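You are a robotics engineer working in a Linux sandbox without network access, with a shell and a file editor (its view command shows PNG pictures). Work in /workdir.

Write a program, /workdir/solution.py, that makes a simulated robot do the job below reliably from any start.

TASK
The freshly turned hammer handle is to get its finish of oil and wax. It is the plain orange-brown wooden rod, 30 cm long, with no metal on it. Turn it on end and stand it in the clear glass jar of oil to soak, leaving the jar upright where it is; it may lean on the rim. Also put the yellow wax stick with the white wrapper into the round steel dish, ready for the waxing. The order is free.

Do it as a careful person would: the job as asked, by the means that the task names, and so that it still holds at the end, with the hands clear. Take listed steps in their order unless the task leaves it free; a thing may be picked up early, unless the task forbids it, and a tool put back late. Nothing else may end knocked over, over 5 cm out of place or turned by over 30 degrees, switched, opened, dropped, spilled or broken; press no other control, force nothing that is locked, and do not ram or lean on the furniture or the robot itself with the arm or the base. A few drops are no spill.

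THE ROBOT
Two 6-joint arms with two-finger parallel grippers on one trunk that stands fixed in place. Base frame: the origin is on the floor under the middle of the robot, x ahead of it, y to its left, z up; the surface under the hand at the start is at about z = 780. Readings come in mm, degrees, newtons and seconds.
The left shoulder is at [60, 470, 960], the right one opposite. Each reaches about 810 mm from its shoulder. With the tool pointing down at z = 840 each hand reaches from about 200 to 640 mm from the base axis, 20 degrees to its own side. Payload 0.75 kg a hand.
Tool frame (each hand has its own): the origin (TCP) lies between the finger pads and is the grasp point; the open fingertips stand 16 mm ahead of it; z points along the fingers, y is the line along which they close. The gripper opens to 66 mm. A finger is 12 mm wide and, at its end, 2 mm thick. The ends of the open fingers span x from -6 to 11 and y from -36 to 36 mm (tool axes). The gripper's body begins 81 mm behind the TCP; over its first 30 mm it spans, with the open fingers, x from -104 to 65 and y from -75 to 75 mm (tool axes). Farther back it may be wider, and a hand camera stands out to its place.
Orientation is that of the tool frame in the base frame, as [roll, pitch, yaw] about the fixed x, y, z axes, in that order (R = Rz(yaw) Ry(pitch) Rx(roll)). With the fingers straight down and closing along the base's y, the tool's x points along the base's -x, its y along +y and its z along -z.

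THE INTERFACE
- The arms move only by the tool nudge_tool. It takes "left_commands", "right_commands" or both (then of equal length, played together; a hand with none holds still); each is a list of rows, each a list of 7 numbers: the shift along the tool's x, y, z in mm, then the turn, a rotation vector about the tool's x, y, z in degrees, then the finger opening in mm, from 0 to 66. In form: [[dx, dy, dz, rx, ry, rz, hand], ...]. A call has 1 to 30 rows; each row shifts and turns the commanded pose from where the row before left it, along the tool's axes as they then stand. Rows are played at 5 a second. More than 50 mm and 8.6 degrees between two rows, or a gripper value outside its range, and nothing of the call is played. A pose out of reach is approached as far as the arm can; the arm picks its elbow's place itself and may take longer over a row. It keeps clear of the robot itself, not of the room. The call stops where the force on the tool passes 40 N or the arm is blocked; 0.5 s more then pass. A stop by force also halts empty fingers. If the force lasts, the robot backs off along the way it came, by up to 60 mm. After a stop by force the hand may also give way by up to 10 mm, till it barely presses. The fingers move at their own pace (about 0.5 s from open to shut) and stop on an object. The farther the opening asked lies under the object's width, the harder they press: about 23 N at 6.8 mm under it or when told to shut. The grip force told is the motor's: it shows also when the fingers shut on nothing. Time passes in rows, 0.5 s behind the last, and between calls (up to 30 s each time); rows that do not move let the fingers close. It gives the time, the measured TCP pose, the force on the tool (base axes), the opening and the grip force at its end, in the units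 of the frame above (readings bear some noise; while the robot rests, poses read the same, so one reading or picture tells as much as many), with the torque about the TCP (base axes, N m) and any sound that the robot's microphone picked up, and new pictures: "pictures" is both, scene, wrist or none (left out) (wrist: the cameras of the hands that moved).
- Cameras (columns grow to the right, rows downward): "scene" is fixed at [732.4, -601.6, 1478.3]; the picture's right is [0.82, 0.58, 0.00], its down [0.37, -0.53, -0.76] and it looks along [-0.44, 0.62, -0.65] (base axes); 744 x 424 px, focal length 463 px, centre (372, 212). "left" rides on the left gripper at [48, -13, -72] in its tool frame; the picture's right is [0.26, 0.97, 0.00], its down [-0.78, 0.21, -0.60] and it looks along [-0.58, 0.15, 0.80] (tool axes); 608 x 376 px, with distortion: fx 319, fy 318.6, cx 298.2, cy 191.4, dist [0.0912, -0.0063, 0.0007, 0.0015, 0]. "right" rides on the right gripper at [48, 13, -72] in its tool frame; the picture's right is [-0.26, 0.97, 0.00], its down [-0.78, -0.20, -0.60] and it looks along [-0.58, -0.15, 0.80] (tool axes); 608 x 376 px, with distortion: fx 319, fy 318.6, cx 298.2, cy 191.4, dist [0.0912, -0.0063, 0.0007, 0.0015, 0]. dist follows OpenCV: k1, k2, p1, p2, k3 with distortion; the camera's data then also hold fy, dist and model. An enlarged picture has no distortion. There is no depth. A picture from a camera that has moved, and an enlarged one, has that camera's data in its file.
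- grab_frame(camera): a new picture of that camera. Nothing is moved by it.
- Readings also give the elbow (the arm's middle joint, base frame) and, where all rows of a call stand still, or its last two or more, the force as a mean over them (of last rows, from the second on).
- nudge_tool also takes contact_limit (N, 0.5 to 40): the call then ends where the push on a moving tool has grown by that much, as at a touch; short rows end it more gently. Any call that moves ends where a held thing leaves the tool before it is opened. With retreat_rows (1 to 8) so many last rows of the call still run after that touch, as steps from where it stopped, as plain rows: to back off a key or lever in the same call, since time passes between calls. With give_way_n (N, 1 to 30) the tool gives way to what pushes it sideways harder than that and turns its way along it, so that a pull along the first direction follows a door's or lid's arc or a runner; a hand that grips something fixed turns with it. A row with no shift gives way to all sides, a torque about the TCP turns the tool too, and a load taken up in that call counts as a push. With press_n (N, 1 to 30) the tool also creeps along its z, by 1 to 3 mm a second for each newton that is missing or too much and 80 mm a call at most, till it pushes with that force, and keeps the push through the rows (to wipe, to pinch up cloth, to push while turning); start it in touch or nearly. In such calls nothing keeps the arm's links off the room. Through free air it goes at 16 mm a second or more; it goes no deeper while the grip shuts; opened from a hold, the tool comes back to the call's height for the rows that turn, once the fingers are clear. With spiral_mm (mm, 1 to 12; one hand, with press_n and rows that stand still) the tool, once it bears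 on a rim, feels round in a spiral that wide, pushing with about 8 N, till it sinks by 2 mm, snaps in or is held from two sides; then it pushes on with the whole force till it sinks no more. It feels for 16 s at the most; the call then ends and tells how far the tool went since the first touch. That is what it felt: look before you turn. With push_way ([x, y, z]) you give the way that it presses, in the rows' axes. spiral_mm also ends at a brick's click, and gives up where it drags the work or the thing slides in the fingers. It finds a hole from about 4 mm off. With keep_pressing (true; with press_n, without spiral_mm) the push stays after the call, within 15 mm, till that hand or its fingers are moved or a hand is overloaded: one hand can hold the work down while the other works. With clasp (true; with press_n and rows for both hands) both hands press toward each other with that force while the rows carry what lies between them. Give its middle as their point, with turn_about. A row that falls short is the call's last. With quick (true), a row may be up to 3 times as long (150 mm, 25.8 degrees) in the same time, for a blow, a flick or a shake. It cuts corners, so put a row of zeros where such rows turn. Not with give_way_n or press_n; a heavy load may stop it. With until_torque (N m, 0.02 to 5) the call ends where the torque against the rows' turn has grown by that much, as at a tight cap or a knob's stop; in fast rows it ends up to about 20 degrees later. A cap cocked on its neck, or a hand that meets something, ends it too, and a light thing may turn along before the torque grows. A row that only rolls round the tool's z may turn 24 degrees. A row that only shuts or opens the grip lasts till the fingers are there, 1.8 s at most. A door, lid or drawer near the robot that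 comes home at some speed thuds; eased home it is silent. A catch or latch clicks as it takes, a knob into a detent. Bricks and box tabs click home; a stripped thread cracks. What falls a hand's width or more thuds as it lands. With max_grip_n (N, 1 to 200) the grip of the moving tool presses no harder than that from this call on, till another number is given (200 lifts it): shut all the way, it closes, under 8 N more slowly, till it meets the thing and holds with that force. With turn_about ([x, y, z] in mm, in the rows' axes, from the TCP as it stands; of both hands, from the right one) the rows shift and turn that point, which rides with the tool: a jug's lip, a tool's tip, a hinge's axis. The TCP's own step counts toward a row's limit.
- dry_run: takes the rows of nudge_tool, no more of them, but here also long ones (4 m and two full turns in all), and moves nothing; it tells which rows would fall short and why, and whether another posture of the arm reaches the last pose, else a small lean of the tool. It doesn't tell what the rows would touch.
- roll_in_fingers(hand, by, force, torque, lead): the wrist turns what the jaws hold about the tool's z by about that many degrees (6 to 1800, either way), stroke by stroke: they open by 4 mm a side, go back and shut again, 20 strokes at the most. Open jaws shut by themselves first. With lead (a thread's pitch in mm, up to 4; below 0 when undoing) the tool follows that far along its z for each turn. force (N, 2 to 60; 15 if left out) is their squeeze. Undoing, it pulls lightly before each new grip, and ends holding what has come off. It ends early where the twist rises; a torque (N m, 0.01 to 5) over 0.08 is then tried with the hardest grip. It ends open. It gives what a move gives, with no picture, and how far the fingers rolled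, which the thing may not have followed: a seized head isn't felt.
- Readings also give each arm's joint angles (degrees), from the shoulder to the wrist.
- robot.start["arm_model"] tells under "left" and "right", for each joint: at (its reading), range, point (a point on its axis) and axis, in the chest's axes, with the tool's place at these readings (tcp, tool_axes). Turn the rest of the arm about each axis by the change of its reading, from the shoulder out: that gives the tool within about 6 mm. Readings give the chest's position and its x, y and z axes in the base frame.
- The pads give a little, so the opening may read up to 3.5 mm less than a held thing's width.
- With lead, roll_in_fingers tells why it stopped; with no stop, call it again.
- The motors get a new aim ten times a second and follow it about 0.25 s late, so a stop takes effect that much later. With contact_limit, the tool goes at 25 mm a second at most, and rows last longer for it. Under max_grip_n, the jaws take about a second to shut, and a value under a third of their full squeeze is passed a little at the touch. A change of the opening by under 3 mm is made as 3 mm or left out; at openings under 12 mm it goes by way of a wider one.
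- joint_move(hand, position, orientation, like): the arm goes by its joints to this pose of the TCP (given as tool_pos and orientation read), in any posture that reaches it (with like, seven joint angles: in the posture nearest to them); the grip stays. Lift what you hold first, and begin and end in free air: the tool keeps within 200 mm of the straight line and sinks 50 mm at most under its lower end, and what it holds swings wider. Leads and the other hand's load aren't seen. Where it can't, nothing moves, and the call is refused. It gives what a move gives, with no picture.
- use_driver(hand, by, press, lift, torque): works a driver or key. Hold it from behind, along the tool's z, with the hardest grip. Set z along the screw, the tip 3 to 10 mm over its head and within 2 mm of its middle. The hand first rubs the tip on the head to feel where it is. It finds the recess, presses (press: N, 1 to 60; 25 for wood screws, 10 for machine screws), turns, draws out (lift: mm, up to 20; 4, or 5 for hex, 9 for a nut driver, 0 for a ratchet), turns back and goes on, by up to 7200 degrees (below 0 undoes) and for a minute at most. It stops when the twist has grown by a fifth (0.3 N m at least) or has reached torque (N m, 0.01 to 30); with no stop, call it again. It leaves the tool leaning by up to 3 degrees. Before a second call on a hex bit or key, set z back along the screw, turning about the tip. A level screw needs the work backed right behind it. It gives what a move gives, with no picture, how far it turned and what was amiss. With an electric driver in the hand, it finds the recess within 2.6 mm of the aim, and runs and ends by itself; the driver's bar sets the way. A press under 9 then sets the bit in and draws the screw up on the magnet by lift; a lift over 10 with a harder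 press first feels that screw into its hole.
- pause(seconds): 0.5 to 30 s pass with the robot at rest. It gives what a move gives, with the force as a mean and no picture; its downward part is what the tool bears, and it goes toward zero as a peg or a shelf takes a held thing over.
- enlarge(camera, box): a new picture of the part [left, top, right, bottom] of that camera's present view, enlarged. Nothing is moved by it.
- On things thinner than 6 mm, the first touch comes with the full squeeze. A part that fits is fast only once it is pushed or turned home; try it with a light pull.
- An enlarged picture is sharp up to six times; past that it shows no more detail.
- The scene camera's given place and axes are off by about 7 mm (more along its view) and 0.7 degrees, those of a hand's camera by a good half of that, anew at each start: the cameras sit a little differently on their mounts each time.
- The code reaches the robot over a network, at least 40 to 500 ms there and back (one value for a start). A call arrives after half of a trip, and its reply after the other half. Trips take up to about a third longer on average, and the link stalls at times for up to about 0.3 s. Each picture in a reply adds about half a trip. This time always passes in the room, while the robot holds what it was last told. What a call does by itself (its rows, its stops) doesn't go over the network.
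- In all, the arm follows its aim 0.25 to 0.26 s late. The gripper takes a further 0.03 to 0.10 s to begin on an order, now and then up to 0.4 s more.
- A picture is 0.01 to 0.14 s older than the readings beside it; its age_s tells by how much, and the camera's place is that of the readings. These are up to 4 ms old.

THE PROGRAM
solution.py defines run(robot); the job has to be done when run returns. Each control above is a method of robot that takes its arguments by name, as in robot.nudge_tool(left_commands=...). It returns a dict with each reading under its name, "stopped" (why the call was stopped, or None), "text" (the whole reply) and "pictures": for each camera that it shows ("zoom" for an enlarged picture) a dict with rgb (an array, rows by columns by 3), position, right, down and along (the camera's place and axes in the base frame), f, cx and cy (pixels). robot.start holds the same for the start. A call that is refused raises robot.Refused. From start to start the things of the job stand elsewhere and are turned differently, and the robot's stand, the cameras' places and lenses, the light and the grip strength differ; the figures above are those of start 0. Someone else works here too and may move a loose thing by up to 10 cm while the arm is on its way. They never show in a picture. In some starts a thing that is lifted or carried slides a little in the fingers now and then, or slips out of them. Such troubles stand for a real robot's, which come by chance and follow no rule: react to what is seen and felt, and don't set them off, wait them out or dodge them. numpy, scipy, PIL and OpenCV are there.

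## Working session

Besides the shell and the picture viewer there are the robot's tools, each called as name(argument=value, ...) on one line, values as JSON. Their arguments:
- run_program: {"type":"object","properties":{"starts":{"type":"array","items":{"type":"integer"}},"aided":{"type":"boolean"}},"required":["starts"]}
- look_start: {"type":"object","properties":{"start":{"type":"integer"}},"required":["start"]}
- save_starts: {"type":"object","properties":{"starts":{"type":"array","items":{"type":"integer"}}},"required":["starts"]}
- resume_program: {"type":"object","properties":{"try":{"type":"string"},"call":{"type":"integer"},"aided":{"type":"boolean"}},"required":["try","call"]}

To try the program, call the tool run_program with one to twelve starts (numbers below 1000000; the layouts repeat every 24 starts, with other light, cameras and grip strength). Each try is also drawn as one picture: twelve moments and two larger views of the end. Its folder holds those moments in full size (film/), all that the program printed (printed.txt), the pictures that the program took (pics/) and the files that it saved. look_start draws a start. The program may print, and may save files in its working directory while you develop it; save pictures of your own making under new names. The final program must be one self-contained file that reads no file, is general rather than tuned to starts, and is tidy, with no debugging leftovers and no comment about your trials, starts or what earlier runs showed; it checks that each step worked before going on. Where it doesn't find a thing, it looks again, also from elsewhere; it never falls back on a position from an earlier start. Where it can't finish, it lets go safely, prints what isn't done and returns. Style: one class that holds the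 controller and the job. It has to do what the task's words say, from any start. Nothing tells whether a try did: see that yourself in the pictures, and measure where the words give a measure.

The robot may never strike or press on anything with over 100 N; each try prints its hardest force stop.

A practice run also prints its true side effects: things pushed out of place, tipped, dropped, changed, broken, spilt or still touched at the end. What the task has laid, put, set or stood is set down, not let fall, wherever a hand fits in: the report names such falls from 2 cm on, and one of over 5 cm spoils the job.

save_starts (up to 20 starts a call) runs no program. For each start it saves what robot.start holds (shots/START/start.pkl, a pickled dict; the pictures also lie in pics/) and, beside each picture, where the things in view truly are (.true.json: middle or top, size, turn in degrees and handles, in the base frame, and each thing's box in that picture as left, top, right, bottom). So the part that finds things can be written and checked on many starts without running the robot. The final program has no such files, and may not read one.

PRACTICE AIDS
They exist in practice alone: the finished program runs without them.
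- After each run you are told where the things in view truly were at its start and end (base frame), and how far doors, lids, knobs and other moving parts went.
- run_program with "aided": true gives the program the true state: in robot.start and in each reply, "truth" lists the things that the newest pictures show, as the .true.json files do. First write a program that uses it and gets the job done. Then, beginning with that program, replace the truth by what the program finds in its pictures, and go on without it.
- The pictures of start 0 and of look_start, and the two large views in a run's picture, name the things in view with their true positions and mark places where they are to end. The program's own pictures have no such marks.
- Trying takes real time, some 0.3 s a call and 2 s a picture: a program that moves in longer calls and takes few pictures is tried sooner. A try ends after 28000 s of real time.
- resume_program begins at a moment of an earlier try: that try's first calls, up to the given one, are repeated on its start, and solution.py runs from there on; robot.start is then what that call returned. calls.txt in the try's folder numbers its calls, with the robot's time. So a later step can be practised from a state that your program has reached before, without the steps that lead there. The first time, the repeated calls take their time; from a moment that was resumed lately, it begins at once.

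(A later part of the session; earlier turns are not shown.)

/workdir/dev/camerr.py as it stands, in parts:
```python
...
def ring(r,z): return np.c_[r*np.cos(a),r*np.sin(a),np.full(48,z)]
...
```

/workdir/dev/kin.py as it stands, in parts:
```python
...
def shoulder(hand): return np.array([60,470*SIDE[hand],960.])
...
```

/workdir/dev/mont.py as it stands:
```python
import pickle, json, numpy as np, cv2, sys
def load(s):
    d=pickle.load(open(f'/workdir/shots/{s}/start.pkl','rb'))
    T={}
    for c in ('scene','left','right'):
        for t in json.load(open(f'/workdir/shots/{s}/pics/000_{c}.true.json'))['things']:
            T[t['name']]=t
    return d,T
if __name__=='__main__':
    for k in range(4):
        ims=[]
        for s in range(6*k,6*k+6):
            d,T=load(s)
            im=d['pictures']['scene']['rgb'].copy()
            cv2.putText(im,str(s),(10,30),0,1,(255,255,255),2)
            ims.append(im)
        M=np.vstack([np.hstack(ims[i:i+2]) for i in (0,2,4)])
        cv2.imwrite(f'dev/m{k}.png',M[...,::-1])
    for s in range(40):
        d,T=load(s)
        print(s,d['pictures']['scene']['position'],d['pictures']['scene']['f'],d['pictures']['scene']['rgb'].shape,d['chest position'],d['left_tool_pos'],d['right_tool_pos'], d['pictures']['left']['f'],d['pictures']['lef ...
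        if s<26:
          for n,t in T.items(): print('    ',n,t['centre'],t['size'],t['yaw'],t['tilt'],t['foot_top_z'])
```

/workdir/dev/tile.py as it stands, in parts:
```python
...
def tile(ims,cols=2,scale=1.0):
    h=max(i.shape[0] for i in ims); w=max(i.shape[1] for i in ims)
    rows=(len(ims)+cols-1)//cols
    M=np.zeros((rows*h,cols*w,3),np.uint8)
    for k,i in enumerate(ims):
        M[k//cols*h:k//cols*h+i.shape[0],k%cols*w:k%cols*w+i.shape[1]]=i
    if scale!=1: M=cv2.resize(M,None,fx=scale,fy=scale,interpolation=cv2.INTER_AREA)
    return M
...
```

```bash
mkdir -p /workdir/dev && cd /workdir/dev && cat > core.py <<'E'
"""Put the wax stick into the steel dish and stand the hammer handle in the jar of oil.

Things are found by fitting the outlines of their shapes to the pictures. Their places are kept
in the frame of the scene camera, and every look through a hand's camera tells anew where that
hand truly is in this frame. Lengths are in mm, angles in degrees unless named otherwise; a pose
is a 4 x 4 matrix.
"""
from types import SimpleNamespace

import cv2
import numpy as np
from numpy.linalg import inv, norm
from scipy.spatial.transform import Rotation


# ------------------------------------------------------------------------------------ geometry

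UP = np.array([0.0, 0.0, 1.0])


def unit(vector):
    return vector / norm(vector, axis=-1, keepdims=True)


def ramp(value, zero, one):
    return np.clip((value - zero) / (one - zero), 0, 1)


def grid(*ranges):
    """Every combination of the given values, as one flat array for each range."""
    return [values.ravel().astype(float) for values in np.meshgrid(*ranges, indexing='ij')]


def turn(axes, *angles):
    """Rotation matrices for turns about the moving axes, one after the other."""
    angles = np.stack(np.broadcast_arrays(*angles), -1).astype(float)
    flat = Rotation.from_euler(axes, angles.reshape(-1, len(axes)), degrees=True)
    return flat.as_matrix().reshape(angles.shape[:-1] + (3, 3))


def pose(position=(0, 0, 0), rotation=np.eye(3)):
    position = np.asarray(position, float)
    result = np.zeros(np.broadcast_shapes(position.shape[:-1], rotation.shape[:-2]) + (4, 4))
    result[..., :3, :3], result[..., :3, 3], result[..., 3, 3] = rotation, position, 1
    return result


def place(frame, points):
    """Points given in a frame, as seen from outside it."""
    return points @ np.swapaxes(frame[..., :3, :3], -1, -2) + frame[..., None, :3, 3]


def moved(frame, shift=(0, 0, 0), spin=(0, 0, 0)):
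    """A pose shifted, and turned about its own origin by a rotation vector in radians."""
    return pose(frame[:3, 3] + shift, Rotation.from_rotvec(spin).as_matrix() @ frame[:3, :3])


def offset(frame, goal):
    """The shift and the spin that move a pose onto another."""
    spin = Rotation.from_matrix(goal[:3, :3] @ frame[:3, :3].T).as_rotvec()
    return goal[:3, 3] - frame[:3, 3], spin


def disc(axis, radius, step):
    """A grid of shifts across an axis."""
    across = unit(np.cross(axis, [1, 0, 0] if abs(axis[0]) < 0.9 else [0, 1, 0]))
    a, b = grid(*[np.arange(-(radius // step), radius // step + 1) * step] * 2)
    return (np.outer(a, across) + np.outer(b, np.cross(axis, across)))[np.hypot(a, b) <= radius]


def rings(*profile):
    """Points on a body that is round about z, from (height, radius) pairs."""
    angle = np.linspace(0, 2 * np.pi, 48, endpoint=False)
    return np.vstack([np.c_[radius * np.cos(angle), radius * np.sin(angle), np.full(48, height)]
                      for height, radius in profile])


def bar(start, end, width, height):
    """Points on a bar along x with rounded edges."""
    corners = np.transpose(grid((start + 2, end - 2), (2 - width / 2, width / 2 - 2),
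                                (2 - height / 2, height / 2 - 2)))
    ball = 2 * unit(np.delete(np.transpose(grid(*[(-1, 0, 1)] * 3)), 13, 0))
    return (corners[:, None] + ball).reshape(-1, 3)


# ---------------------------------------------------------------------------------- the things

TABLE = 780.0
ORANGE, YELLOW, WHITE, GREY, DARKER, BLACK = range(6)

# A shape is a list of convex parts, each with the feature by which it stands out.
HANDLE_PROFILE = [[(-150, 9), (-146, 14.5), (-120, 17), (-80, 15.6), (-50, 14.2)],
                  [(-50, 14.2), (0, 11.8)], [(0, 11.8), (35, 11.9)], [(35, 11.9), (60, 12.8)],
                  [(60, 12.8), (80, 15.6), (90, 15.8)], [(90, 11.9), (148, 11.9), (150, 10)]]
SHAPES = {
    'handle': [(ORANGE, rings(*part)[:, [2, 0, 1]]) for part in HANDLE_PROFILE],
    'wax': [(WHITE, bar(-50.3, -1.5, 25.2, 22)), (YELLOW, bar(-1.5, 50, 25.2, 21.4))],
    'jar': [(DARKER, rings((10, 34), (52, 34))), (DARKER, rings((2, 37), (95, 37), (110, 34.5)))],
    'dish': [(GREY, rings((44.5, 54.6), (45, 54.6))), (DARKER, rings((0, 45.5), (45, 54.6)))],
}
# Vessels have their origin on the table; sticks have it in their middle, with x along them.
VESSELS = {
    'jar': SimpleNamespace(height=110, floor=7, base=36, rim=34),
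    'dish': SimpleNamespace(height=45, floor=5, base=44.5, rim=53.5),
}
STICKS = {
    'wax': SimpleNamespace(vessel='dish', half=50, radius=15, rest=11, balance=0,
                           grips=(-20, -10, 0, 10, 20), release=44),
    'handle': SimpleNamespace(vessel='jar', half=150, radius=16, rest=16.3, balance=-16,
                              grips=(-45, -30, -15, 0, 15, 30), release=66),
}

# How far a pose may be from the guess: three shifts and three turns in the frame's axes.
ON_TABLE = np.array([20, 20, 1, 0.7, 0.7, 10])
IN_AIR = np.array([15, 15, 15, 8, 8, 8])
HAND_PLAY = np.array([10, 10, 10, 3, 3, 3])

# ----------------------------------------------------------------------------------- the robot

SIDE = {'left': 1.0, 'right': -1.0}
OTHER = {'left': 'right', 'right': 'left'}
SHOULDER = np.array([60.0, 470.0, 0.0])
UPPER_ARM, FOREARM, HAND, ELBOW_BEND = 305.9, 300.0, 199.8, 11.31
JOINT_RANGE = np.array([[-175, -104, 2, -175, -105, -175], [175, 70, 178, 175, 126, 175]])
STAND_FRONT, STAND_TOP = 176.0, 833.0
WIDE, STRADDLE, EMPTY = 66.0, 54.0, 15.0        # finger openings

# The gripper as balls (x, y, z, radius) in the tool frame; a finger's y counts from its pad.
FINGER_BALLS = np.array([[2.5, 1, 11, 5], [3, 3, -3, 8], [5, 5, -20, 13], [7, 11, -40, 18],
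                         [8, 14, -62, 22]])
BODY_BALLS = np.array([[x, y, -92, 21] for x in (-2, 22) for y in (-57, -28, 0, 28, 57)]
                      + [[55, -13, -82, 16], [55, 13, -82, 16], [-82, 0, -108, 33],
                         [-42, 0, -108, 27], [0, 0, -125, 38], [0, 0, -165, 38]])
LINK_BALLS = np.linspace(0, 1, 6)[:, None]

# A plan is taken if it costs less than EASY, and is carried on while it costs less than HARD.
EASY, HARD = 12.0, 45.0


class FinishingJob:
    """The controller and the job. A step that fails raises RuntimeError and is tried anew."""

    def __init__(self, robot):
        self.robot = robot
        self.dice = np.random.default_rng(0)
        self.things = {}        # pose by name
        self.doubt = {}         # how far a thing may be from that pose
        self.done = set()       # sticks that were seen in their vessels
        self.load = None        # what is held, by which hand, and its pose in that hand
        self.overview = None    # the latest whole picture of the scene
        self.arms = {hand: SimpleNamespace(shift=np.zeros(3), twist=np.eye(3), opening=WIDE,
                                           way_out=None) for hand in SIDE}
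        self.note(robot.start)
        pictures = robot.start['pictures']
        self.size = {camera: pictures[camera]['rgb'].shape[1::-1] for camera in pictures}
        self.wood = {camera: self.wood_hue(pictures[camera]['rgb']) for camera in pictures}
        self.lens = {camera: self.optics(pictures[camera]) for camera in pictures}
        for hand, arm in self.arms.items():
            arm.shoulder = robot.start['chest position'] + SHOULDER * [1, SIDE[hand], 1]
            arm.aim = arm.reading[:3, :3]
            arm.mount = arm.told_mount = inv(arm.reading) @ self.lens[hand].pose

    # --------------------------------------------------------------------------------- the job

    def run(self):
        for hand in SIDE:
            self.calibrate(hand)
        for name in STICKS:
            self.deliver(name)
        self.attempt(self.clear_away)
        for name, stick in STICKS.items():
            print(f'Done: the {name} is in the {stick.vessel}.' if name in self.done else
                  f'Not done: the {name} is not seen in the {stick.vessel}.')

    def deliver(self, name):
        """Bring a stick into its vessel, starting over from whatever a setback leaves."""
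        for _ in range(12):
            if self.attempt(self.advance, name):
                return
        if self.load:
            self.attempt(self.lay_down)

    def advance(self, name):
        """Take the stick one move further; true once it is seen in its vessel."""
        if not self.load:
            self.survey(name)
            if name in self.done:
                return True
            self.pick(name)
        self.put()
        return False

    def attempt(self, step, *arguments):
        try:
            return step(*arguments)
        except (RuntimeError, self.robot.Refused) as setback:
            print(f'Setback: {setback}')
        try:
            self.back_out()
        except (RuntimeError, self.robot.Refused) as setback:
            print(f'Setback while backing out: {setback}')
        return False

    def pick(self, name):
        hand, grasp, flip = self.choose_grasp(name)
        arm, stages = self.arms[hand], self.approach(grasp)
        self.park(OTHER[hand])
        self.set_fingers(hand, STRADDLE)
        self.arrive(hand, self.things[name] @ stages[0], flip, 7)
        if self.refresh():
            raise RuntimeError('something was moved')
        arm.way_out = self.things[name] @ stages[0]
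        for stage, slack, tolerance in ((stages[0], 36, 5), (stages[1], 15, 2.5)):
            self.glide(hand, self.things[name] @ stage, tolerance)
            if not self.look([name], [hand], slack + self.doubt[name]):
                raise RuntimeError(f'the {name} is not where it was')
        if self.strain(hand, self.things[name] @ stages[1:], name)[0][flip] > HARD:
            raise RuntimeError(f'this way to the {name} is too tight')
        self.glide(hand, self.things[name] @ grasp, 2, gentle=True)
        self.set_fingers(hand, 0)
        if not EMPTY < arm.gap < 36:
            raise RuntimeError(f'the fingers missed the {name}')
        held = inv(self.tool(hand)) @ self.things[name]
        along = unit(held[:3, 0] * [1, 0, 1])
        across = np.array([0, np.sign(held[1, 1]), 0])
        self.load = SimpleNamespace(name=name, hand=hand, held=pose(
            held[:3, 3] * [1, 0, 1], np.c_[along, across, np.cross(along, across)]))
        arm.way_out = self.things[name] @ stages[-1]
        self.glide(hand, arm.way_out, 10)
        arm.way_out = None

    def put(self):
        """Set the load down in its vessel or, if that is out of reach, where the other hand can."""
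        name, hand = self.load.name, self.load.hand
        self.refresh()
        berths = self.berths(name)
        cost = self.carry_cost(hand, self.load.held, self.arms[hand].joints, name, berths)
        if cost.min() > (EASY + HARD) / 2:
            return self.lay_down(OTHER[hand])
        flip, index = np.unravel_index(cost.argmin(), cost.shape)
        vessel, foot = STICKS[name].vessel, berths.feet[index]
        cameras = ['scene', OTHER[hand]] + [hand] * (name == 'wax')

        def stages():
            return self.descent(self.load.held, name, self.berths(name))[index]

        self.watch(OTHER[hand], vessel, stages())
        self.arrive(hand, stages()[0], flip, 2.5)
        for stage, slack in ((0, 60), (1, 24)):
            for _ in range(4):
                planned = self.things[vessel][:3, 3]
                if not self.look([name, vessel], cameras, slack):
                    self.back_out()
                    self.seek_load_and_vessel()
                    raise RuntimeError(f'the {name} or the {vessel} was not where expected')
                if norm(self.things[vessel][:3, 3] - planned) > 25 \
                        or self.strain(hand, stages(), name)[0][flip] > HARD:
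                    raise RuntimeError(f'the way into the {vessel} has changed')
                goal = stages()[stage]
                ends = np.array([foot, foot / 3])
                miss = place(goal @ self.load.held, ends) - place(self.things[name], ends)
                if norm(miss[:, :2], axis=1).max() < 5:
                    break
                self.glide(hand, goal, 2, foot, gentle=stage > 0)
            else:
                raise RuntimeError(f'the {name} would not line up with the {vessel}')
            self.arms[hand].way_out = stages()[0]
            if stage == 0:
                self.glide(hand, stages()[1], 3, foot, gentle=True)
        self.set_down(stages()[2], foot)
        self.done.add(name)

    def lay_down(self, taker=None):
        """Lay the load on a bare part of the table, if wanted where the given hand can go on."""
        name, hand = self.load.name, self.load.hand
        spots = self.bare_spots(name)
        cost = self.carry_cost(hand, self.load.held, self.arms[hand].joints, name, spots)
        flips, cost = cost.argmin(0), cost.min(0)
        if taker:
            way = norm(spots.poses[:, :2, 3] - self.arms[taker].shoulder[:2], axis=1)
            tried = np.argsort(cost + way / 15)[:12]
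            onward = np.full(len(cost), 2 * HARD)
            onward[tried] = [self.plan(taker, name, spots.poses[index], self.berths(name))[0]
                             for index in tried]
            cost = np.where(cost < HARD, cost + np.minimum(onward, 2 * HARD), np.inf)
        if not np.isfinite(cost).any() or cost.min() > 3 * HARD:
            raise RuntimeError(f'there is no place to lay the {name} down')
        index = cost.argmin()
        stages = self.descent(self.load.held, name, spots)[index]
        self.park(OTHER[hand])
        self.arrive(hand, stages[0], flips[index], 3)
        self.arms[hand].way_out = stages[0]
        self.set_down(stages[2], spots.feet[index])

    def set_down(self, goal, foot):
        """Lower the load until it is felt to rest, let go and draw the hand away."""
        name, hand = self.load.name, self.load.hand
        arm = self.arms[hand]

        def height():
            return (place(self.things[name], foot) - place(goal @ self.load.held, foot))[0, 2]

        while height() > 30:
            self.glide(hand, moved(goal, UP * max(22, height() - 30)), 3, foot, gentle=True)
        for _ in range(3):
            self.push(hand, -UP * (height() + 20), step=4, contact_limit=6)
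            if height() < 6:
                break
        if height() > 15:
            raise RuntimeError(f'the {name} caught on something on its way down')
        self.load = None
        self.set_fingers(hand, STICKS[name].release)
        arm.way_out = self.tool(hand) @ pose([0, 0, -90])
        self.back_out()

    def back_out(self):
        """Take the hands back the way they came in between things."""
        for hand, arm in self.arms.items():
            if arm.opening < EMPTY and not (self.load and self.load.hand == hand):
                self.set_fingers(hand, STRADDLE)
            if arm.way_out is not None:
                goal, arm.way_out = arm.way_out, None
                self.glide(hand, goal, 15)

    def clear_away(self):
        """Leave both hands empty and away from the things, and check the result once more."""
        if self.load:
            name, hand = self.load.name, self.load.hand
            self.push(hand, -UP * (self.tool(hand)[2, 3] - TABLE), contact_limit=15)
            self.set_down(self.tool(hand), np.zeros(3))
        for hand in SIDE:
            self.park(hand)
        for name in list(self.done):
            self.find(name)

    # -------------------------------------------------------------------------------- planning

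    def choose_grasp(self, name):
        """The hand, grasp and wrist posture for the stick: straight to its vessel if possible."""
        plans = [self.plan(hand, name, self.things[name], self.berths(name)) for hand in SIDE]
        if min(plan[0] for plan in plans) > EASY:
            for hand in SIDE:
                cost, *grasp = self.plan(hand, name, self.things[name])
                plans.append((cost + EASY, *grasp))
        cost, *grasp = min(plans, key=lambda plan: plan[0])
        if cost > HARD:
            raise RuntimeError(f'no hand can get at the {name}')
        return grasp

    def plan(self, hand, name, lying, goals=None):
        """Cost, hand, grasp and wrist posture of the best way to take a stick to one of the goals."""
        grasps, liking = self.grasps(name)
        stages = lying @ self.approach(grasps)
        cost, joints = self.strain(hand, stages, name, lying)
        cost = cost + liking
        if goals:
            best = np.unravel_index(np.argsort(cost, None)[:60], cost.shape)
            onward = self.carry_cost(hand, inv(grasps[best[1]])[:, None],
                                     joints[best][:, None, -1], name, goals)
            total = cost[best] + onward.min((0, 2))
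            cost = np.full_like(cost, np.inf)
            cost[best] = total
        flip, index = np.unravel_index(cost.argmin(), cost.shape)
        return cost.min(), hand, grasps[index], flip

    @staticmethod
    def grasps(name):
        """Tool poses in the frame of a lying stick, with the fingertips just off the table."""
        stick = STICKS[name]
        along, lean, tilt, side = grid(stick.grips, (-12, 0, 12), range(-50, 51, 10), (0, 180))
        rotation = turn('XYZ', lean, 180 + tilt, side)
        tips = np.transpose(grid((-2, 7.5), (-STRADDLE / 2 - 2, STRADDLE / 2 + 2), [16]))
        height = 4 - stick.rest - (tips @ rotation[:, 2].T).min(0)
        position = np.c_[along, -height * np.tan(np.radians(lean)), height]
        grazing = ramp(rotation[:, 2] @ [-0.37, 0, 0.93], -0.65, -0.3)
        liking = (tilt / 45) ** 2 + (lean / 9) ** 2 + ((along - stick.balance) / 28) ** 2 + grazing
        return pose(position, rotation), liking

    @staticmethod
    def approach(grasp):
        """Two poses from which the hand's camera sees the grasp, the grasp itself and the lift."""
        up = np.cross([1, 0, 0], grasp[..., :3, 1])
        up = up * np.sign(up[..., 2:])
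        across_sight = grasp[..., :3, :3] @ [0.93, 0, 0.37]
        shifts = []
        for height in (75, 35):
            back = -(height * (up * across_sight).sum(-1) + 17.5) / across_sight[..., 0]
            shifts.append(height * up + np.clip(back, -90, 90)[..., None] * [1, 0, 0])
        return np.stack([pose(shift) @ grasp for shift in shifts + [0 * up, 55 * up]], -3)

    def berths(self, name):
        """Poses for a stick in its vessel, either end down, and the point that touches down."""
        stick = STICKS[name]
        vessel, middle = VESSELS[stick.vessel], self.things[stick.vessel][:3, 3]
        if name == 'handle':
            end, heading, slope = grid((1, -1), range(0, 360, 15), [90])
            under, aside, liking = 0, 0, 0.5 * (end < 0)
        else:
            # The wax is longer than the dish's floor is wide: it lies aslant, up against the rim.
            end, heading, slope = grid((1, -1), range(0, 360, 15), (34, 44))
            under, aside, liking = stick.rest, 24, 0.7 * (slope > 34)
        rotation = turn('ZY', heading, end * slope)
        feet = np.c_[end * stick.half, 0 * end, np.full_like(end, -under)]
        landing = middle + UP * vessel.floor + turn('Z', heading)[..., 0] * (end * aside)[:, None]
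        depth = vessel.height - vessel.floor
        return SimpleNamespace(poses=pose(landing - (rotation @ feet[..., None])[..., 0], rotation),
                               feet=feet, liking=liking, heights=(depth + 25, depth - 15))

    def bare_spots(self, name):
        """Poses for a stick on parts of the table where the scene's picture shows only wood."""
        stick = STICKS[name]
        x, y, heading = grid(range(300, 561, 40), range(-280, 281, 40), range(0, 360, 30))
        poses = pose(np.c_[x, y, np.full_like(x, TABLE + stick.rest)], turn('Z', heading))
        area = place(poses, np.transpose(grid(np.linspace(-1, 1, 21) * (stick.half + 15),
                                              np.arange(-45, 46, 15), [-stick.rest])))
        bare = self.sample(self.overview.bare[..., None], self.project(self.overview, area)[0], 0, 0)
        poses = poses[bare.mean(1) > min(0.98, bare.mean(1).max() - 0.01)]
        return SimpleNamespace(poses=poses, feet=np.tile(-UP * stick.rest, (len(poses), 1)),
                               liking=0, heights=(55, 25))

    @staticmethod
    def descent(held, name, goals):
        """Tool poses over each goal, on the way in, at the goal and drawn back from it."""
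        tool = goals.poses @ inv(held)
        above = [pose(UP * height) @ tool for height in goals.heights]
        return np.stack(above + [tool, tool @ pose([0, 0, -90])], -3)

    def carry_cost(self, hand, held, joints, name, goals):
        """What each goal costs in either wrist posture, for a hand that comes from these joints."""
        stages = self.descent(held, name, goals)
        cost, there = self.strain(hand, stages, name)
        return cost + goals.liking + abs(there[..., 0, :] - joints).sum(-1) / 250

    def strain(self, hand, tools, name=None, lying=None):
        """Cost and joint angles, in either wrist posture, for passing through a row of tool poses.

        The cost grows near the end of the reach or of a joint's range, with a straight wrist and
        close to obstacles. The named stick is the one worked on; it counts only where it lies.
        """
        joints, reach = self.solve(hand, tools)
        balls = self.arm_balls(hand, joints[0], STRADDLE)
        room = self.room(hand, *balls, name)
        fingers = 2 * len(FINGER_BALLS)
        room[..., fingers:] = np.minimum(room[..., fingers:], self.over_table(*balls)[..., fingers:] - 10)
        if lying is not None:
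            beside = self.from_stick(name, lying, balls[0]) - balls[1]
            room[..., fingers:] = np.minimum(room, beside + 5)[..., fingers:]
        margin = np.minimum(joints - JOINT_RANGE[0], JOINT_RANGE[1] - joints).min(-1)
        cost = 0
        for value, free, limit in ((reach, 540, 588), (margin, 20, 6), (abs(joints[..., 4]), 35, 13),
                                   (room.min(-1), 28, 6)):
            share = np.maximum((value - free) / (limit - free), 0).max(-1)
            cost = cost + 3 * share ** 2 + 3 * share ** 8
        jump = abs(np.diff(joints, axis=-2)).max((-1, -2), initial=0)
        return cost + 2 * HARD * (jump > 70), joints

    def watch(self, hand, vessel, stages):
        """Bring the free hand's camera to where it sees the load go into the vessel."""
        arm, carrier = self.arms[hand], OTHER[hand]
        target = self.things[vessel][:3, 3] + UP * VESSELS[vessel].height
        heading, slope, distance = grid(range(0, 360, 12), (28, 38, 48, 58), (250, 310, 370, 440))
        tools, sight = self.viewpoints(hand, target, heading, slope, distance)
        cost, joints = self.strain(hand, tools[:, None], self.load.name)
        own, radii = self.arm_balls(hand, joints[0, :, 0], WIDE)
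        busy, busy_radii = self.arm_balls(carrier, self.solve(carrier, stages)[0][0], WIDE)
        apart = norm(own[:, :, None] - busy.reshape(-1, 3), axis=-1) - radii[:, None]
        apart = (apart - np.tile(busy_radii, len(stages))).min((1, 2))
        load = self.load_balls(stages[:3])[0].reshape(-1, 3)
        apart = np.minimum(apart, (norm(own[:, :, None] - load, axis=-1) - radii[:, None]).min((1, 2)) - 20)
        points = target + np.vstack([disc(UP, 40, 40), np.outer((-40, 35, 70), UP)])
        scene = self.lens['scene'].pose[:3, 3]
        hidden = sum(self.hidden((tools @ arm.mount)[:, :3, 3], points, balls, busy_radii)
                     for balls in busy[:2]) / 2
        cost = (cost + 8 * hidden + 5 * self.hidden(scene, points, own, radii)
                + 3 * (sight @ unit(target - scene)) ** 4 + 40 * ramp(apart, 70, 10) ** 2
                + ((distance - 280) / 130) ** 2 + ((slope - 40) / 25) ** 2
                + abs(joints[:, :, 0] - arm.joints).sum(-1) / 300)
        if cost.min() < HARD:
            self.set_fingers(hand, WIDE)
            self.travel(hand, joints[np.unravel_index(cost.argmin(), cost.shape)][0])

    def viewpoints(self, hand, target, heading, slope, distance):
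        """Tool poses that put a point into the part of the picture that the fingers leave free."""
        mount = self.arms[hand].mount
        rotation = turn('ZY', heading, 115 + slope)
        sight = rotation @ mount[:3, :3] @ unit(np.array([0, -0.2, 1]))
        return pose(target - sight * distance[:, None] - rotation @ mount[:3, 3], rotation), sight

    @staticmethod
    def hidden(eye, points, balls, radii):
        """The share of the points that the balls hide from an eye."""
        rays = (points - eye[..., None, :])[..., None, :]
        balls = (balls - eye[..., None, :])[..., None, :, :]
        along = np.clip((balls * rays).sum(-1) / (rays ** 2).sum(-1), 0, 1)
        return (norm(balls - along[..., None] * rays, axis=-1) < radii).any(-1).mean(-1)

    def routes(self, hand, goal):
        """Lists of joint angles that lead to the goal clear of everything, the best first."""
        arm, found = self.arms[hand], []
        for stops, count in ((0, 1), (1, 150), (2, 200)):
            share = np.sort(self.dice.random((count, stops, 1)), 1)
            detour = self.dice.normal([0, -20, 0, 0, 0, 0], [15, 12, 18, 20, 20, 25], (count, stops, 6))
            vias = arm.joints + share * (goal - arm.joints) + detour * self.dice.random((count, 1, 1))
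            vias = np.clip(vias, JOINT_RANGE[0] + 8, JOINT_RANGE[1] - 8)
            vias[..., 2] = np.maximum(vias[..., 2], 35)
            nodes = np.concatenate([np.tile(arm.joints, (count, 1, 1)), vias,
                                    np.tile(goal, (count, 1, 1))], 1)
            share = np.linspace(0, 1, 24 - 6 * stops)[:, None]
            path = nodes[:, :-1, None] + share * np.diff(nodes, axis=1)[:, :, None]
            path = path.reshape(count, -1, 6)
            tools = self.forward(hand, path)[0]
            room = self.room_on_the_way(hand, path, tools)
            way = np.cumsum(norm(np.diff(tools[..., :3, 3], axis=1, prepend=tools[:, :1, :3, 3]), axis=-1), 1)
            wanted = np.minimum(room[:, :1] + way / 5, room[:, -1:] + (way[:, -1:] - way) / 5)
            lack = (np.minimum(wanted, 40) - room).max(1).clip(0)
            cost = way[:, -1] + abs(np.diff(nodes, axis=1)).sum((1, 2)) + 60 * stops + 40 * lack
            cost[(lack > 20) | (vias[..., 4] ** 2 < 100).any(1)] = np.inf
            found += [(cost[i], nodes[i, 1:]) for i in np.argsort(cost)[:3] if np.isfinite(cost[i])]
            yield from (nodes for _, nodes in found if stops == 0 and lack[0] < 3)
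        yield from (nodes for _, nodes in sorted(found, key=lambda route: route[0]))

    def room_on_the_way(self, hand, joints, tools):
        """How far the arm, and what it carries, stay from everything at these joint angles."""
        name = self.load.name if self.load and self.load.hand == hand else None
        balls, radii = self.arm_balls(hand, joints, self.arms[hand].gap)
        room = np.minimum(self.room(hand, balls, radii, name), self.over_table(balls, radii) - 10).min(-1)
        if name:
            load, radius = self.load_balls(tools)
            links = slice(-2 * len(LINK_BALLS), None)
            own = norm(load[..., None, :] - balls[..., None, links, :], axis=-1) - radii[links]
            near = [self.room(hand, load, radius, name), self.over_table(load, radius), own.min(-1) + 15 - radius]
            if name == 'wax':
                # The wax is not carried over the open oil.
                near.append(norm(load[..., :2] - self.things['jar'][:2, 3], axis=-1) - 35)
            room = np.minimum(room, np.min(near, (0, -1)))
        return room

    def room(self, hand, balls, radii, but=None):
        """How far each ball is from the robot's stand, the other arm and the things but one."""
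        gaps = np.hypot((balls[..., 0] - STAND_FRONT).clip(0), (balls[..., 2] - STAND_TOP).clip(0))
        other = self.arms[OTHER[hand]]
        for centre, radius in zip(*self.arm_balls(OTHER[hand], other.joints, other.gap, True)):
            gaps = np.minimum(gaps, norm(balls - centre, axis=-1) - radius)
        for name, thing in self.things.items():
            if name in VESSELS:
                vessel, away = VESSELS[name], balls - thing[:3, 3]
                wall = vessel.base + (vessel.rim - vessel.base) * ramp(away[..., 2], 0, vessel.height)
                gaps = np.minimum(gaps, np.hypot(norm(away[..., :2], axis=-1) - wall,
                                                 (away[..., 2] - vessel.height).clip(0)) - 2)
            elif name != but:
                gaps = np.minimum(gaps, self.from_stick(name, thing, balls))
        return gaps - radii

    @staticmethod
    def over_table(balls, radii):
        return balls[..., 2] - radii - TABLE

    @staticmethod
    def from_stick(name, thing, points):
        stick = STICKS[name]
        local = abs((points - thing[:3, 3]) @ thing[:3, :3]) - [stick.half - 12, 0, 0]
        return norm(local.clip(0), axis=-1) - stick.radius

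    def arm_balls(self, hand, joints, gap, coarse=False):
        """Centres and radii of balls that fill the fingers, the gripper and the arm's links."""
        tool, elbow, wrist = self.forward(hand, joints)
        finger = FINGER_BALLS + [0, gap / 2, 0, 0]
        gripper = np.vstack([finger, finger * [1, -1, 1, 1], BODY_BALLS])
        if coarse:
            gripper = np.array([[0, 0, -15, 50], [-70, 0, -105, 50], [10, -40, -85, 55],
                                [10, 40, -85, 55], [0, 0, -150, 45]])
        links = [start[..., None, :] + LINK_BALLS * (end - start)[..., None, :]
                 for start, end in ((wrist, elbow), (elbow, self.arms[hand].shoulder))]
        return (np.concatenate([place(tool, gripper[:, :3])] + links, -2),
                np.r_[gripper[:, 3], np.repeat([42, 50], len(LINK_BALLS))])

    def load_balls(self, tools):
        stick = STICKS[self.load.name]
        axis = np.outer(np.linspace(-1, 1, 9) * (stick.half - 8), [1, 0, 0])
        return place(tools @ self.load.held, axis), stick.radius

    # ------------------------------------------------------------------------------ kinematics

    def corrected(self, hand, reading):
        """Where the tool truly is when the motors read this pose."""
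        arm = self.arms[hand]
        return pose(reading[..., :3, 3] + arm.shift, reading[..., :3, :3] @ arm.twist)

    def as_read(self, hand, tool):
        arm = self.arms[hand]
        return pose(tool[..., :3, 3] - arm.shift, tool[..., :3, :3] @ arm.twist.T)

    def tool(self, hand):
        return self.corrected(hand, self.arms[hand].reading)

    def forward(self, hand, joints):
        """The tool's pose, the elbow and the wrist at these joint angles."""
        arm, mirror = self.arms[hand], -SIDE[hand]
        swing, lift, bend, roll, pitch, spin = np.moveaxis(joints, -1, 0)
        elbow = arm.shoulder + UPPER_ARM * turn('ZY', mirror * swing, lift + ELBOW_BEND)[..., 2]
        forearm = turn('ZY', mirror * swing, lift + bend)
        wrist = elbow + FOREARM * forearm[..., 2]
        rotation = forearm @ turn('ZYZ', mirror * roll, pitch, mirror * spin)
        tool = self.corrected(hand, pose(wrist + HAND * rotation[..., 2], rotation))
        return tool, elbow + arm.shift, wrist + arm.shift

    def solve(self, hand, tool):
        """Joint angles for a tool pose in both wrist postures, and the wrist's reach."""
        reading, mirror = self.as_read(hand, tool), -SIDE[hand]
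        wrist = reading[..., :3, 3] - HAND * reading[..., :3, 2] - self.arms[hand].shoulder
        reach = norm(wrist, axis=-1)
        swing = np.degrees(np.arctan2(wrist[..., 1], wrist[..., 0]))
        lean, inner, outer = np.degrees(np.arccos(np.clip([
            wrist[..., 2] / reach,
            (UPPER_ARM ** 2 + reach ** 2 - FOREARM ** 2) / (2 * UPPER_ARM * reach),
            (FOREARM ** 2 + reach ** 2 - UPPER_ARM ** 2) / (2 * FOREARM * reach)], -1, 1)))
        rest = np.swapaxes(turn('ZY', swing, lean + outer), -1, -2) @ reading[..., :3, :3]
        postures = []
        for sign in (1, -1):
            roll = np.degrees(np.arctan2(sign * rest[..., 1, 2], sign * rest[..., 0, 2]))
            pitch = sign * np.degrees(np.arccos(np.clip(rest[..., 2, 2], -1, 1)))
            spin = np.degrees(np.arctan2(sign * rest[..., 2, 1], -sign * rest[..., 2, 0]))
            postures.append(np.stack([mirror * swing, lean - inner - ELBOW_BEND, inner + outer + ELBOW_BEND,
                                      mirror * roll, pitch, mirror * spin], -1))
        return np.array(postures), reach

    # ---------------------------------------------------------------------------------- moving

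    def note(self, reply):
        """Take over the readings of a reply, and notice when the load has left the fingers."""
        for hand, arm in self.arms.items():
            rotation = Rotation.from_euler('xyz', reply[f'{hand}_orientation'], degrees=True)
            arm.reading = pose(reply[f'{hand}_tool_pos'], rotation.as_matrix())
            arm.joints = np.delete(reply[f'{hand}_joint angles'], 2)    # the third is fixed
            arm.gap = reply[f'{hand}_finger_gap']
        if self.load:
            name, hand = self.load.name, self.load.hand
            if self.arms[hand].gap < EMPTY:
                self.load = None
                del self.things[name]
                raise RuntimeError(f'the {name} slipped out of the fingers')
            self.things[name] = self.tool(hand) @ self.load.held

    def nudge(self, hand, rows, **options):
        reply = self.robot.nudge_tool(**{f'{hand}_commands': np.round(rows, 3).tolist()}, **options)
        self.note(reply)
        return reply['stopped']

    def set_fingers(self, hand, opening):
        arm = self.arms[hand]
        if opening != arm.opening:
            arm.opening = opening
            self.nudge(hand, [[0, 0, 0, 0, 0, 0, opening]] * 4)

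    def push(self, hand, shift, spin=np.zeros(3), step=15.0, **options):
        """Move the commanded pose by a shift and a spin in the base's axes."""
        arm = self.arms[hand]
        count = int(np.clip(np.ceil(max(norm(shift) / step, np.degrees(norm(spin)) / 4)), 1, 29))
        rows = []
        for _ in range(count):
            rows.append(np.r_[shift @ arm.aim / count, np.degrees(spin) @ arm.aim / count, arm.opening])
            arm.aim = Rotation.from_rotvec(spin / count).as_matrix() @ arm.aim
        stopped = self.nudge(hand, rows + [np.r_[np.zeros(6), arm.opening]], **options)
        if stopped:
            arm.aim = arm.reading[:3, :3]
        return stopped

    def glide(self, hand, goal, tolerance, foot=None, gentle=False):
        """Move in a straight line, and make up for the joints' give until the readings agree.

        What counts is the tool's origin or, if given, a point of the load.
        """
        point = np.zeros(3) if foot is None else place(self.load.held, foot)[0]
        options = {'contact_limit': 22} if gentle else {}
        stops = 0
        for attempt in range(8):
            tool = self.tool(hand)
            miss, spin = (place(goal, point) - place(tool, point))[0], offset(tool, goal)[1]
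            askew = np.degrees(norm(spin)) > (1.5 if attempt == 0 else max(2.5, tolerance))
            if stops > 1 or attempt == 7 or (norm(miss) < tolerance and not askew):
                break
            shift = goal[:3, 3] - tool[:3, 3] if askew else miss
            stops += bool(self.push(hand, shift, spin * askew, **options))
        if norm(miss) > tolerance + 6:
            raise RuntimeError(f'the {hand} hand stays {norm(miss):.0f} mm short of its goal')

    def travel(self, hand, goal):
        """Go through free air by the joints."""
        arm = self.arms[hand]
        if abs(goal - arm.joints).max() < 5:
            return
        for _ in range(3):
            for route in self.routes(hand, goal):
                reached = 0
                while reached < len(route) and self.swing(hand, route[reached]):
                    reached += 1
                if reached == len(route):
                    return
                if reached:
                    break
        raise RuntimeError(f'the {hand} arm finds no free way')

    def swing(self, hand, joints):
        """One move by the joints; false if the robot will not make it."""
        reading = self.as_read(hand, self.forward(hand, joints)[0])
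        angles = Rotation.from_matrix(reading[:3, :3]).as_euler('xyz', degrees=True)
        try:
            reply = self.robot.joint_move(hand=hand, position=reading[:3, 3].tolist(),
                                          orientation=angles.tolist(),
                                          like=np.insert(joints, 2, 0).tolist())
        except self.robot.Refused:
            return False
        self.arms[hand].aim = reading[:3, :3]
        self.note(reply)
        if reply['stopped']:
            self.arms[hand].aim = self.arms[hand].reading[:3, :3]
            raise RuntimeError(f'the {hand} arm was stopped: {reply["stopped"]}')
        return True

    def arrive(self, hand, tool, flip, lift):
        """Travel to a pose, but with the shoulder raised by some degrees, as the arm sags."""
        self.travel(hand, self.solve(hand, tool)[0][flip] - [0, lift, 0, 0, 0, 0])

    def park(self, hand):
        """Take a hand out of the other's way and out of the scene camera's view of the table."""
        aside = pose([250, 380 * SIDE[hand], 1100], turn('ZY', -25 * SIDE[hand], 180))
        self.travel(hand, self.solve(hand, aside)[0][0])

    # ----------------------------------------------------------------------------------- finding

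    def calibrate(self, hand):
        """Find how the camera sits on the gripper from where it sees the fingertips."""
        view, tool = self.view(hand), self.tool(hand)
        view.clear[:] = 1
        view.clear[int(self.project(view, place(tool, -12 * UP))[0][0, 1]):] = 0
        shape = self.finger_shape(self.arms[hand].gap, 50, 0.02)
        sight = unit(tool[:3, 3] - view.pose[:3, 3])
        guesses = [moved(tool, sight * depth) for depth in (-6, 0, 6)]
        guess = self.search(view, shape, guesses, disc(sight, 12, 1.5), 1.5)[0]
        fit = self.refine(view, shape, guess, np.array([4, 4, 4, 0.4, 0.4, 0.4]), 3)
        if fit.score > 0.5:
            self.arms[hand].mount = inv(fit.pose) @ view.pose

    def survey(self, name):
        """With the hands out of the way, find all things; the named stick and its vessel must be there."""
        first = self.overview is None
        for hand in () if first else SIDE:
            self.park(hand)
        self.overview = self.view('scene')
        for thing in (*VESSELS, *STICKS):
            self.find(thing, insist=thing in (name, *VESSELS))
        for hand in SIDE if first else ():
            self.look(list(self.things), [hand], 54)

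    def refresh(self):
        """Check on the things that the scene camera can see; true if one had to be found anew."""
        names = [name for name in self.things if name not in self.done and self.doubt[name] < 5
                 and not (self.load and self.load.name == name)]
        changed = False
        for name in names:
            before = self.things[name]
            view = self.view('scene', {name: before})
            if self.match(view, SHAPES[name], before, 2).seen > 0.6 and not self.confirm(view, name, before):
                self.find(name)
            shift, spin = offset(before, self.things[name])
            changed |= norm(shift) > 10 or np.degrees(norm(spin)) > 8
        return changed

    def seek_load_and_vessel(self):
        """Take the load aside, so that it and its vessel are in plain view, and find both anew."""
        name, hand = self.load.name, self.load.hand
        self.park(OTHER[hand])
        self.travel(hand, self.arms[hand].joints - [15, 0, 0, 0, 0, 0])
        self.find(STICKS[name].vessel)
        self.look([name], ['scene', hand], 60)

    def find(self, name, insist=True):
        """Look for a thing where it was, in its vessel and on the table, from more and more places."""
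        for camera in self.lookouts(insist):
            if name in self.things and name not in self.done and self.confirm(
                    self.view(camera, {name: self.things[name]}), name, self.things[name]):
                return
            if name in self.done and self.in_vessel(camera, name):
                return
            view = self.overview if camera == 'scene' and not self.things else self.view(camera)
            for guess in self.scan(view, name):
                if self.confirm(self.view(camera, {name: guess}), name, guess):
                    self.done.discard(name)
                    return
            if name in STICKS and name not in self.done and self.in_vessel(camera, name):
                return
        self.done.discard(name)
        if insist:
            raise RuntimeError(f'the {name} is nowhere to be seen')

    def lookouts(self, insist):
        """The scene camera; then again with the hands aside; then the hands, moved over the table."""
        yield 'scene'
        if not insist:
            return
        free = [hand for hand in SIDE if not (self.load and self.load.hand == hand)]
        for hand in free:
            self.park(hand)
        yield 'scene'
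        for x, y in ((450, 60), (580, -40), (400, -100), (520, 260)):
            for hand in free:
                target = np.array([x, y * SIDE[hand], TABLE])
                tools, _ = self.viewpoints(hand, target, *grid(range(0, 360, 20), (50, 60), [380]))
                cost, joints = self.strain(hand, tools[:, None])
                cost = cost + abs(joints[:, :, 0] - self.arms[hand].joints).sum(-1) / 300
                if cost.min() < EASY:
                    self.set_fingers(hand, WIDE)
                    self.travel(hand, joints[np.unravel_index(cost.argmin(), cost.shape)][0])
                    yield hand
                    self.park(hand)

    def scan(self, view, name):
        """The likeliest poses for a thing anywhere on the table."""
        shape = SHAPES[name]
        feature, part = shape[0]
        anchor = part.mean(0) * [name != 'handle', 0, 1]
        middle = np.array([520, -100, TABLE + (STICKS[name].rest if name in STICKS else 0)])
        shifts = disc(UP, 560, 4.0)
        shifts = shifts[abs(shifts[:, 0]) < 320]
        if name != 'jar':
            likeness = cv2.blur(view.maps[..., feature], (3, 3))[..., None]
            likeness = self.sample(likeness, self.project(view, middle + anchor * UP + shifts)[0], 0, 0)
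            count = max(1, min((likeness > 0.4).sum(), 4000 if name in STICKS else len(shifts)))
            shifts = shifts[np.argsort(-likeness)[:count]]
        headings = np.arange(0, 360, {'handle': 3, 'wax': 8}.get(name, 360))
        guesses = pose(middle, turn('Z', headings)) @ pose(anchor * [-1, 0, 0])
        return self.search(view, shape, guesses, shifts, 4.0, 4)

    def confirm(self, view, name, guess):
        """Fit a thing that rests on the table near a guess, and keep its pose if it is there."""
        scene = view.camera == 'scene'
        guesses = [moved(guess, spin=UP * np.radians(angle))
                   for angle in (range(-8, 9, 2) if name in STICKS else [0])]
        guess = self.search(view, SHAPES[name], guesses, disc(UP, 16 if scene else 32, 2.0), 2.0)[0]
        fit = self.refine(view, SHAPES[name], guess, ON_TABLE * (1 if scene else [1, 1, 15, 4, 4, 1]))
        if fit.score < 0.5 or fit.seen < 0.4:
            return False
        heading = np.degrees(np.arctan2(fit.pose[1, 0], fit.pose[0, 0]))
        self.things[name] = pose(np.r_[fit.pose[:2, 3], guess[2, 3]], turn('Z', heading))
        self.doubt[name] = 1.5 if scene else 25
        return True

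    def in_vessel(self, camera, name):
        """Whether a stick is seen resting in its vessel, however it has settled there."""
        stick = STICKS[name]
        vessel, middle = VESSELS[stick.vessel], self.things[stick.vessel][:3, 3]
        if name == 'handle':
            slope, heading = grid([90 * end + lean for end in (1, -1) for lean in (0, 5, 10, 15, 20)], range(0, 360, 20))
            rotation = turn('ZY', heading, slope)
            rising = rotation[..., 0] * np.sign(rotation[:, 2:, 0])
            position = UP * (vessel.floor + 55) + rising * (stick.half - 55)
        else:
            slope, heading = grid(range(-32, 33, 8), range(0, 360, 12))
            rotation, position = turn('ZY', heading, slope), UP * (vessel.floor + 31)
        guesses = pose(middle + position, rotation)
        view = self.view(camera, {stick.vessel: self.things[stick.vessel], name: guesses[0]})
        sight = unit(middle - view.pose[:3, 3])
        guess = self.search(view, SHAPES[name], guesses, disc(sight, 21 if camera == 'scene' else 39, 3.0), 3.0)[0]
        fit = self.refine(view, SHAPES[name], guess, np.array([6, 6, 6, 8, 8, 8]))
        if fit.score < 0.45 or fit.seen < 0.4:
            return False
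        self.things[name] = fit.pose
        self.done.add(name)
        return True

    def look(self, names, cameras, slack):
        """Fit the hands' true poses and the load's to new pictures; true if all things were seen."""
        views = [self.view(camera, {name: self.things[name] for name in names} if camera == 'scene' else None)
                 for camera in cameras]
        carried = self.load.name if self.load else None
        sightings = []
        for view in views:
            for name in names:
                thing = self.things[name]
                sight = unit(thing[:3, 3] - view.pose[:3, 3])
                guesses = [thing]
                if name == carried:
                    tool = self.tool(self.load.hand)
                    guesses = tool @ pose(rotation=turn('Y', np.arange(-1, 1.1, 0.2) * slack / 2)) @ self.load.held
                guesses = [moved(guess, spin=sight * np.radians(angle))
                           for guess in guesses for angle in np.linspace(-1, 1, 7) * min(9, slack / 4)]
                guess = self.search(view, SHAPES[name], guesses, disc(sight, slack, 3.0), 3.0)[0]
                fit = self.refine(view, SHAPES[name], guess, IN_AIR)
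                if fit.score > 0.42 and fit.seen > 0.25:
                    sightings.append((name, fit))
        while sightings:
            priors = {fit.view.camera: (self.tool(fit.view.camera), HAND_PLAY)
                      for _, fit in sightings if fit.view.camera != 'scene'}
            for name, fit in sorted(sightings, key=lambda sighting: sighting[1].view.camera == 'scene'):
                play = ON_TABLE if fit.view.camera == 'scene' else ON_TABLE * np.r_[[self.doubt[name] / 20] * 2, 1, 1, 1, self.doubt[name] / 20]
                priors[name] = (self.things[name], IN_AIR if name == carried else play)
            poses = {key: prior for key, (prior, _) in priors.items()}
            for noise in (20, 8, 3, 1.5):
                self.adjust(sightings, poses, priors, noise)
            for reach in (3, 2, 1.5):
                checked = [(name, self.match(fit.view, SHAPES[name], poses[name], reach)) for name, fit in sightings]
                self.adjust(checked, poses, priors, 0.6)
            kept = [after.score / before.score for (_, before), (_, after) in zip(sightings, checked)]
            if min(kept) > 0.6:
                break
            del sightings[int(np.argmin(kept))]
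        if not sightings:
            return False
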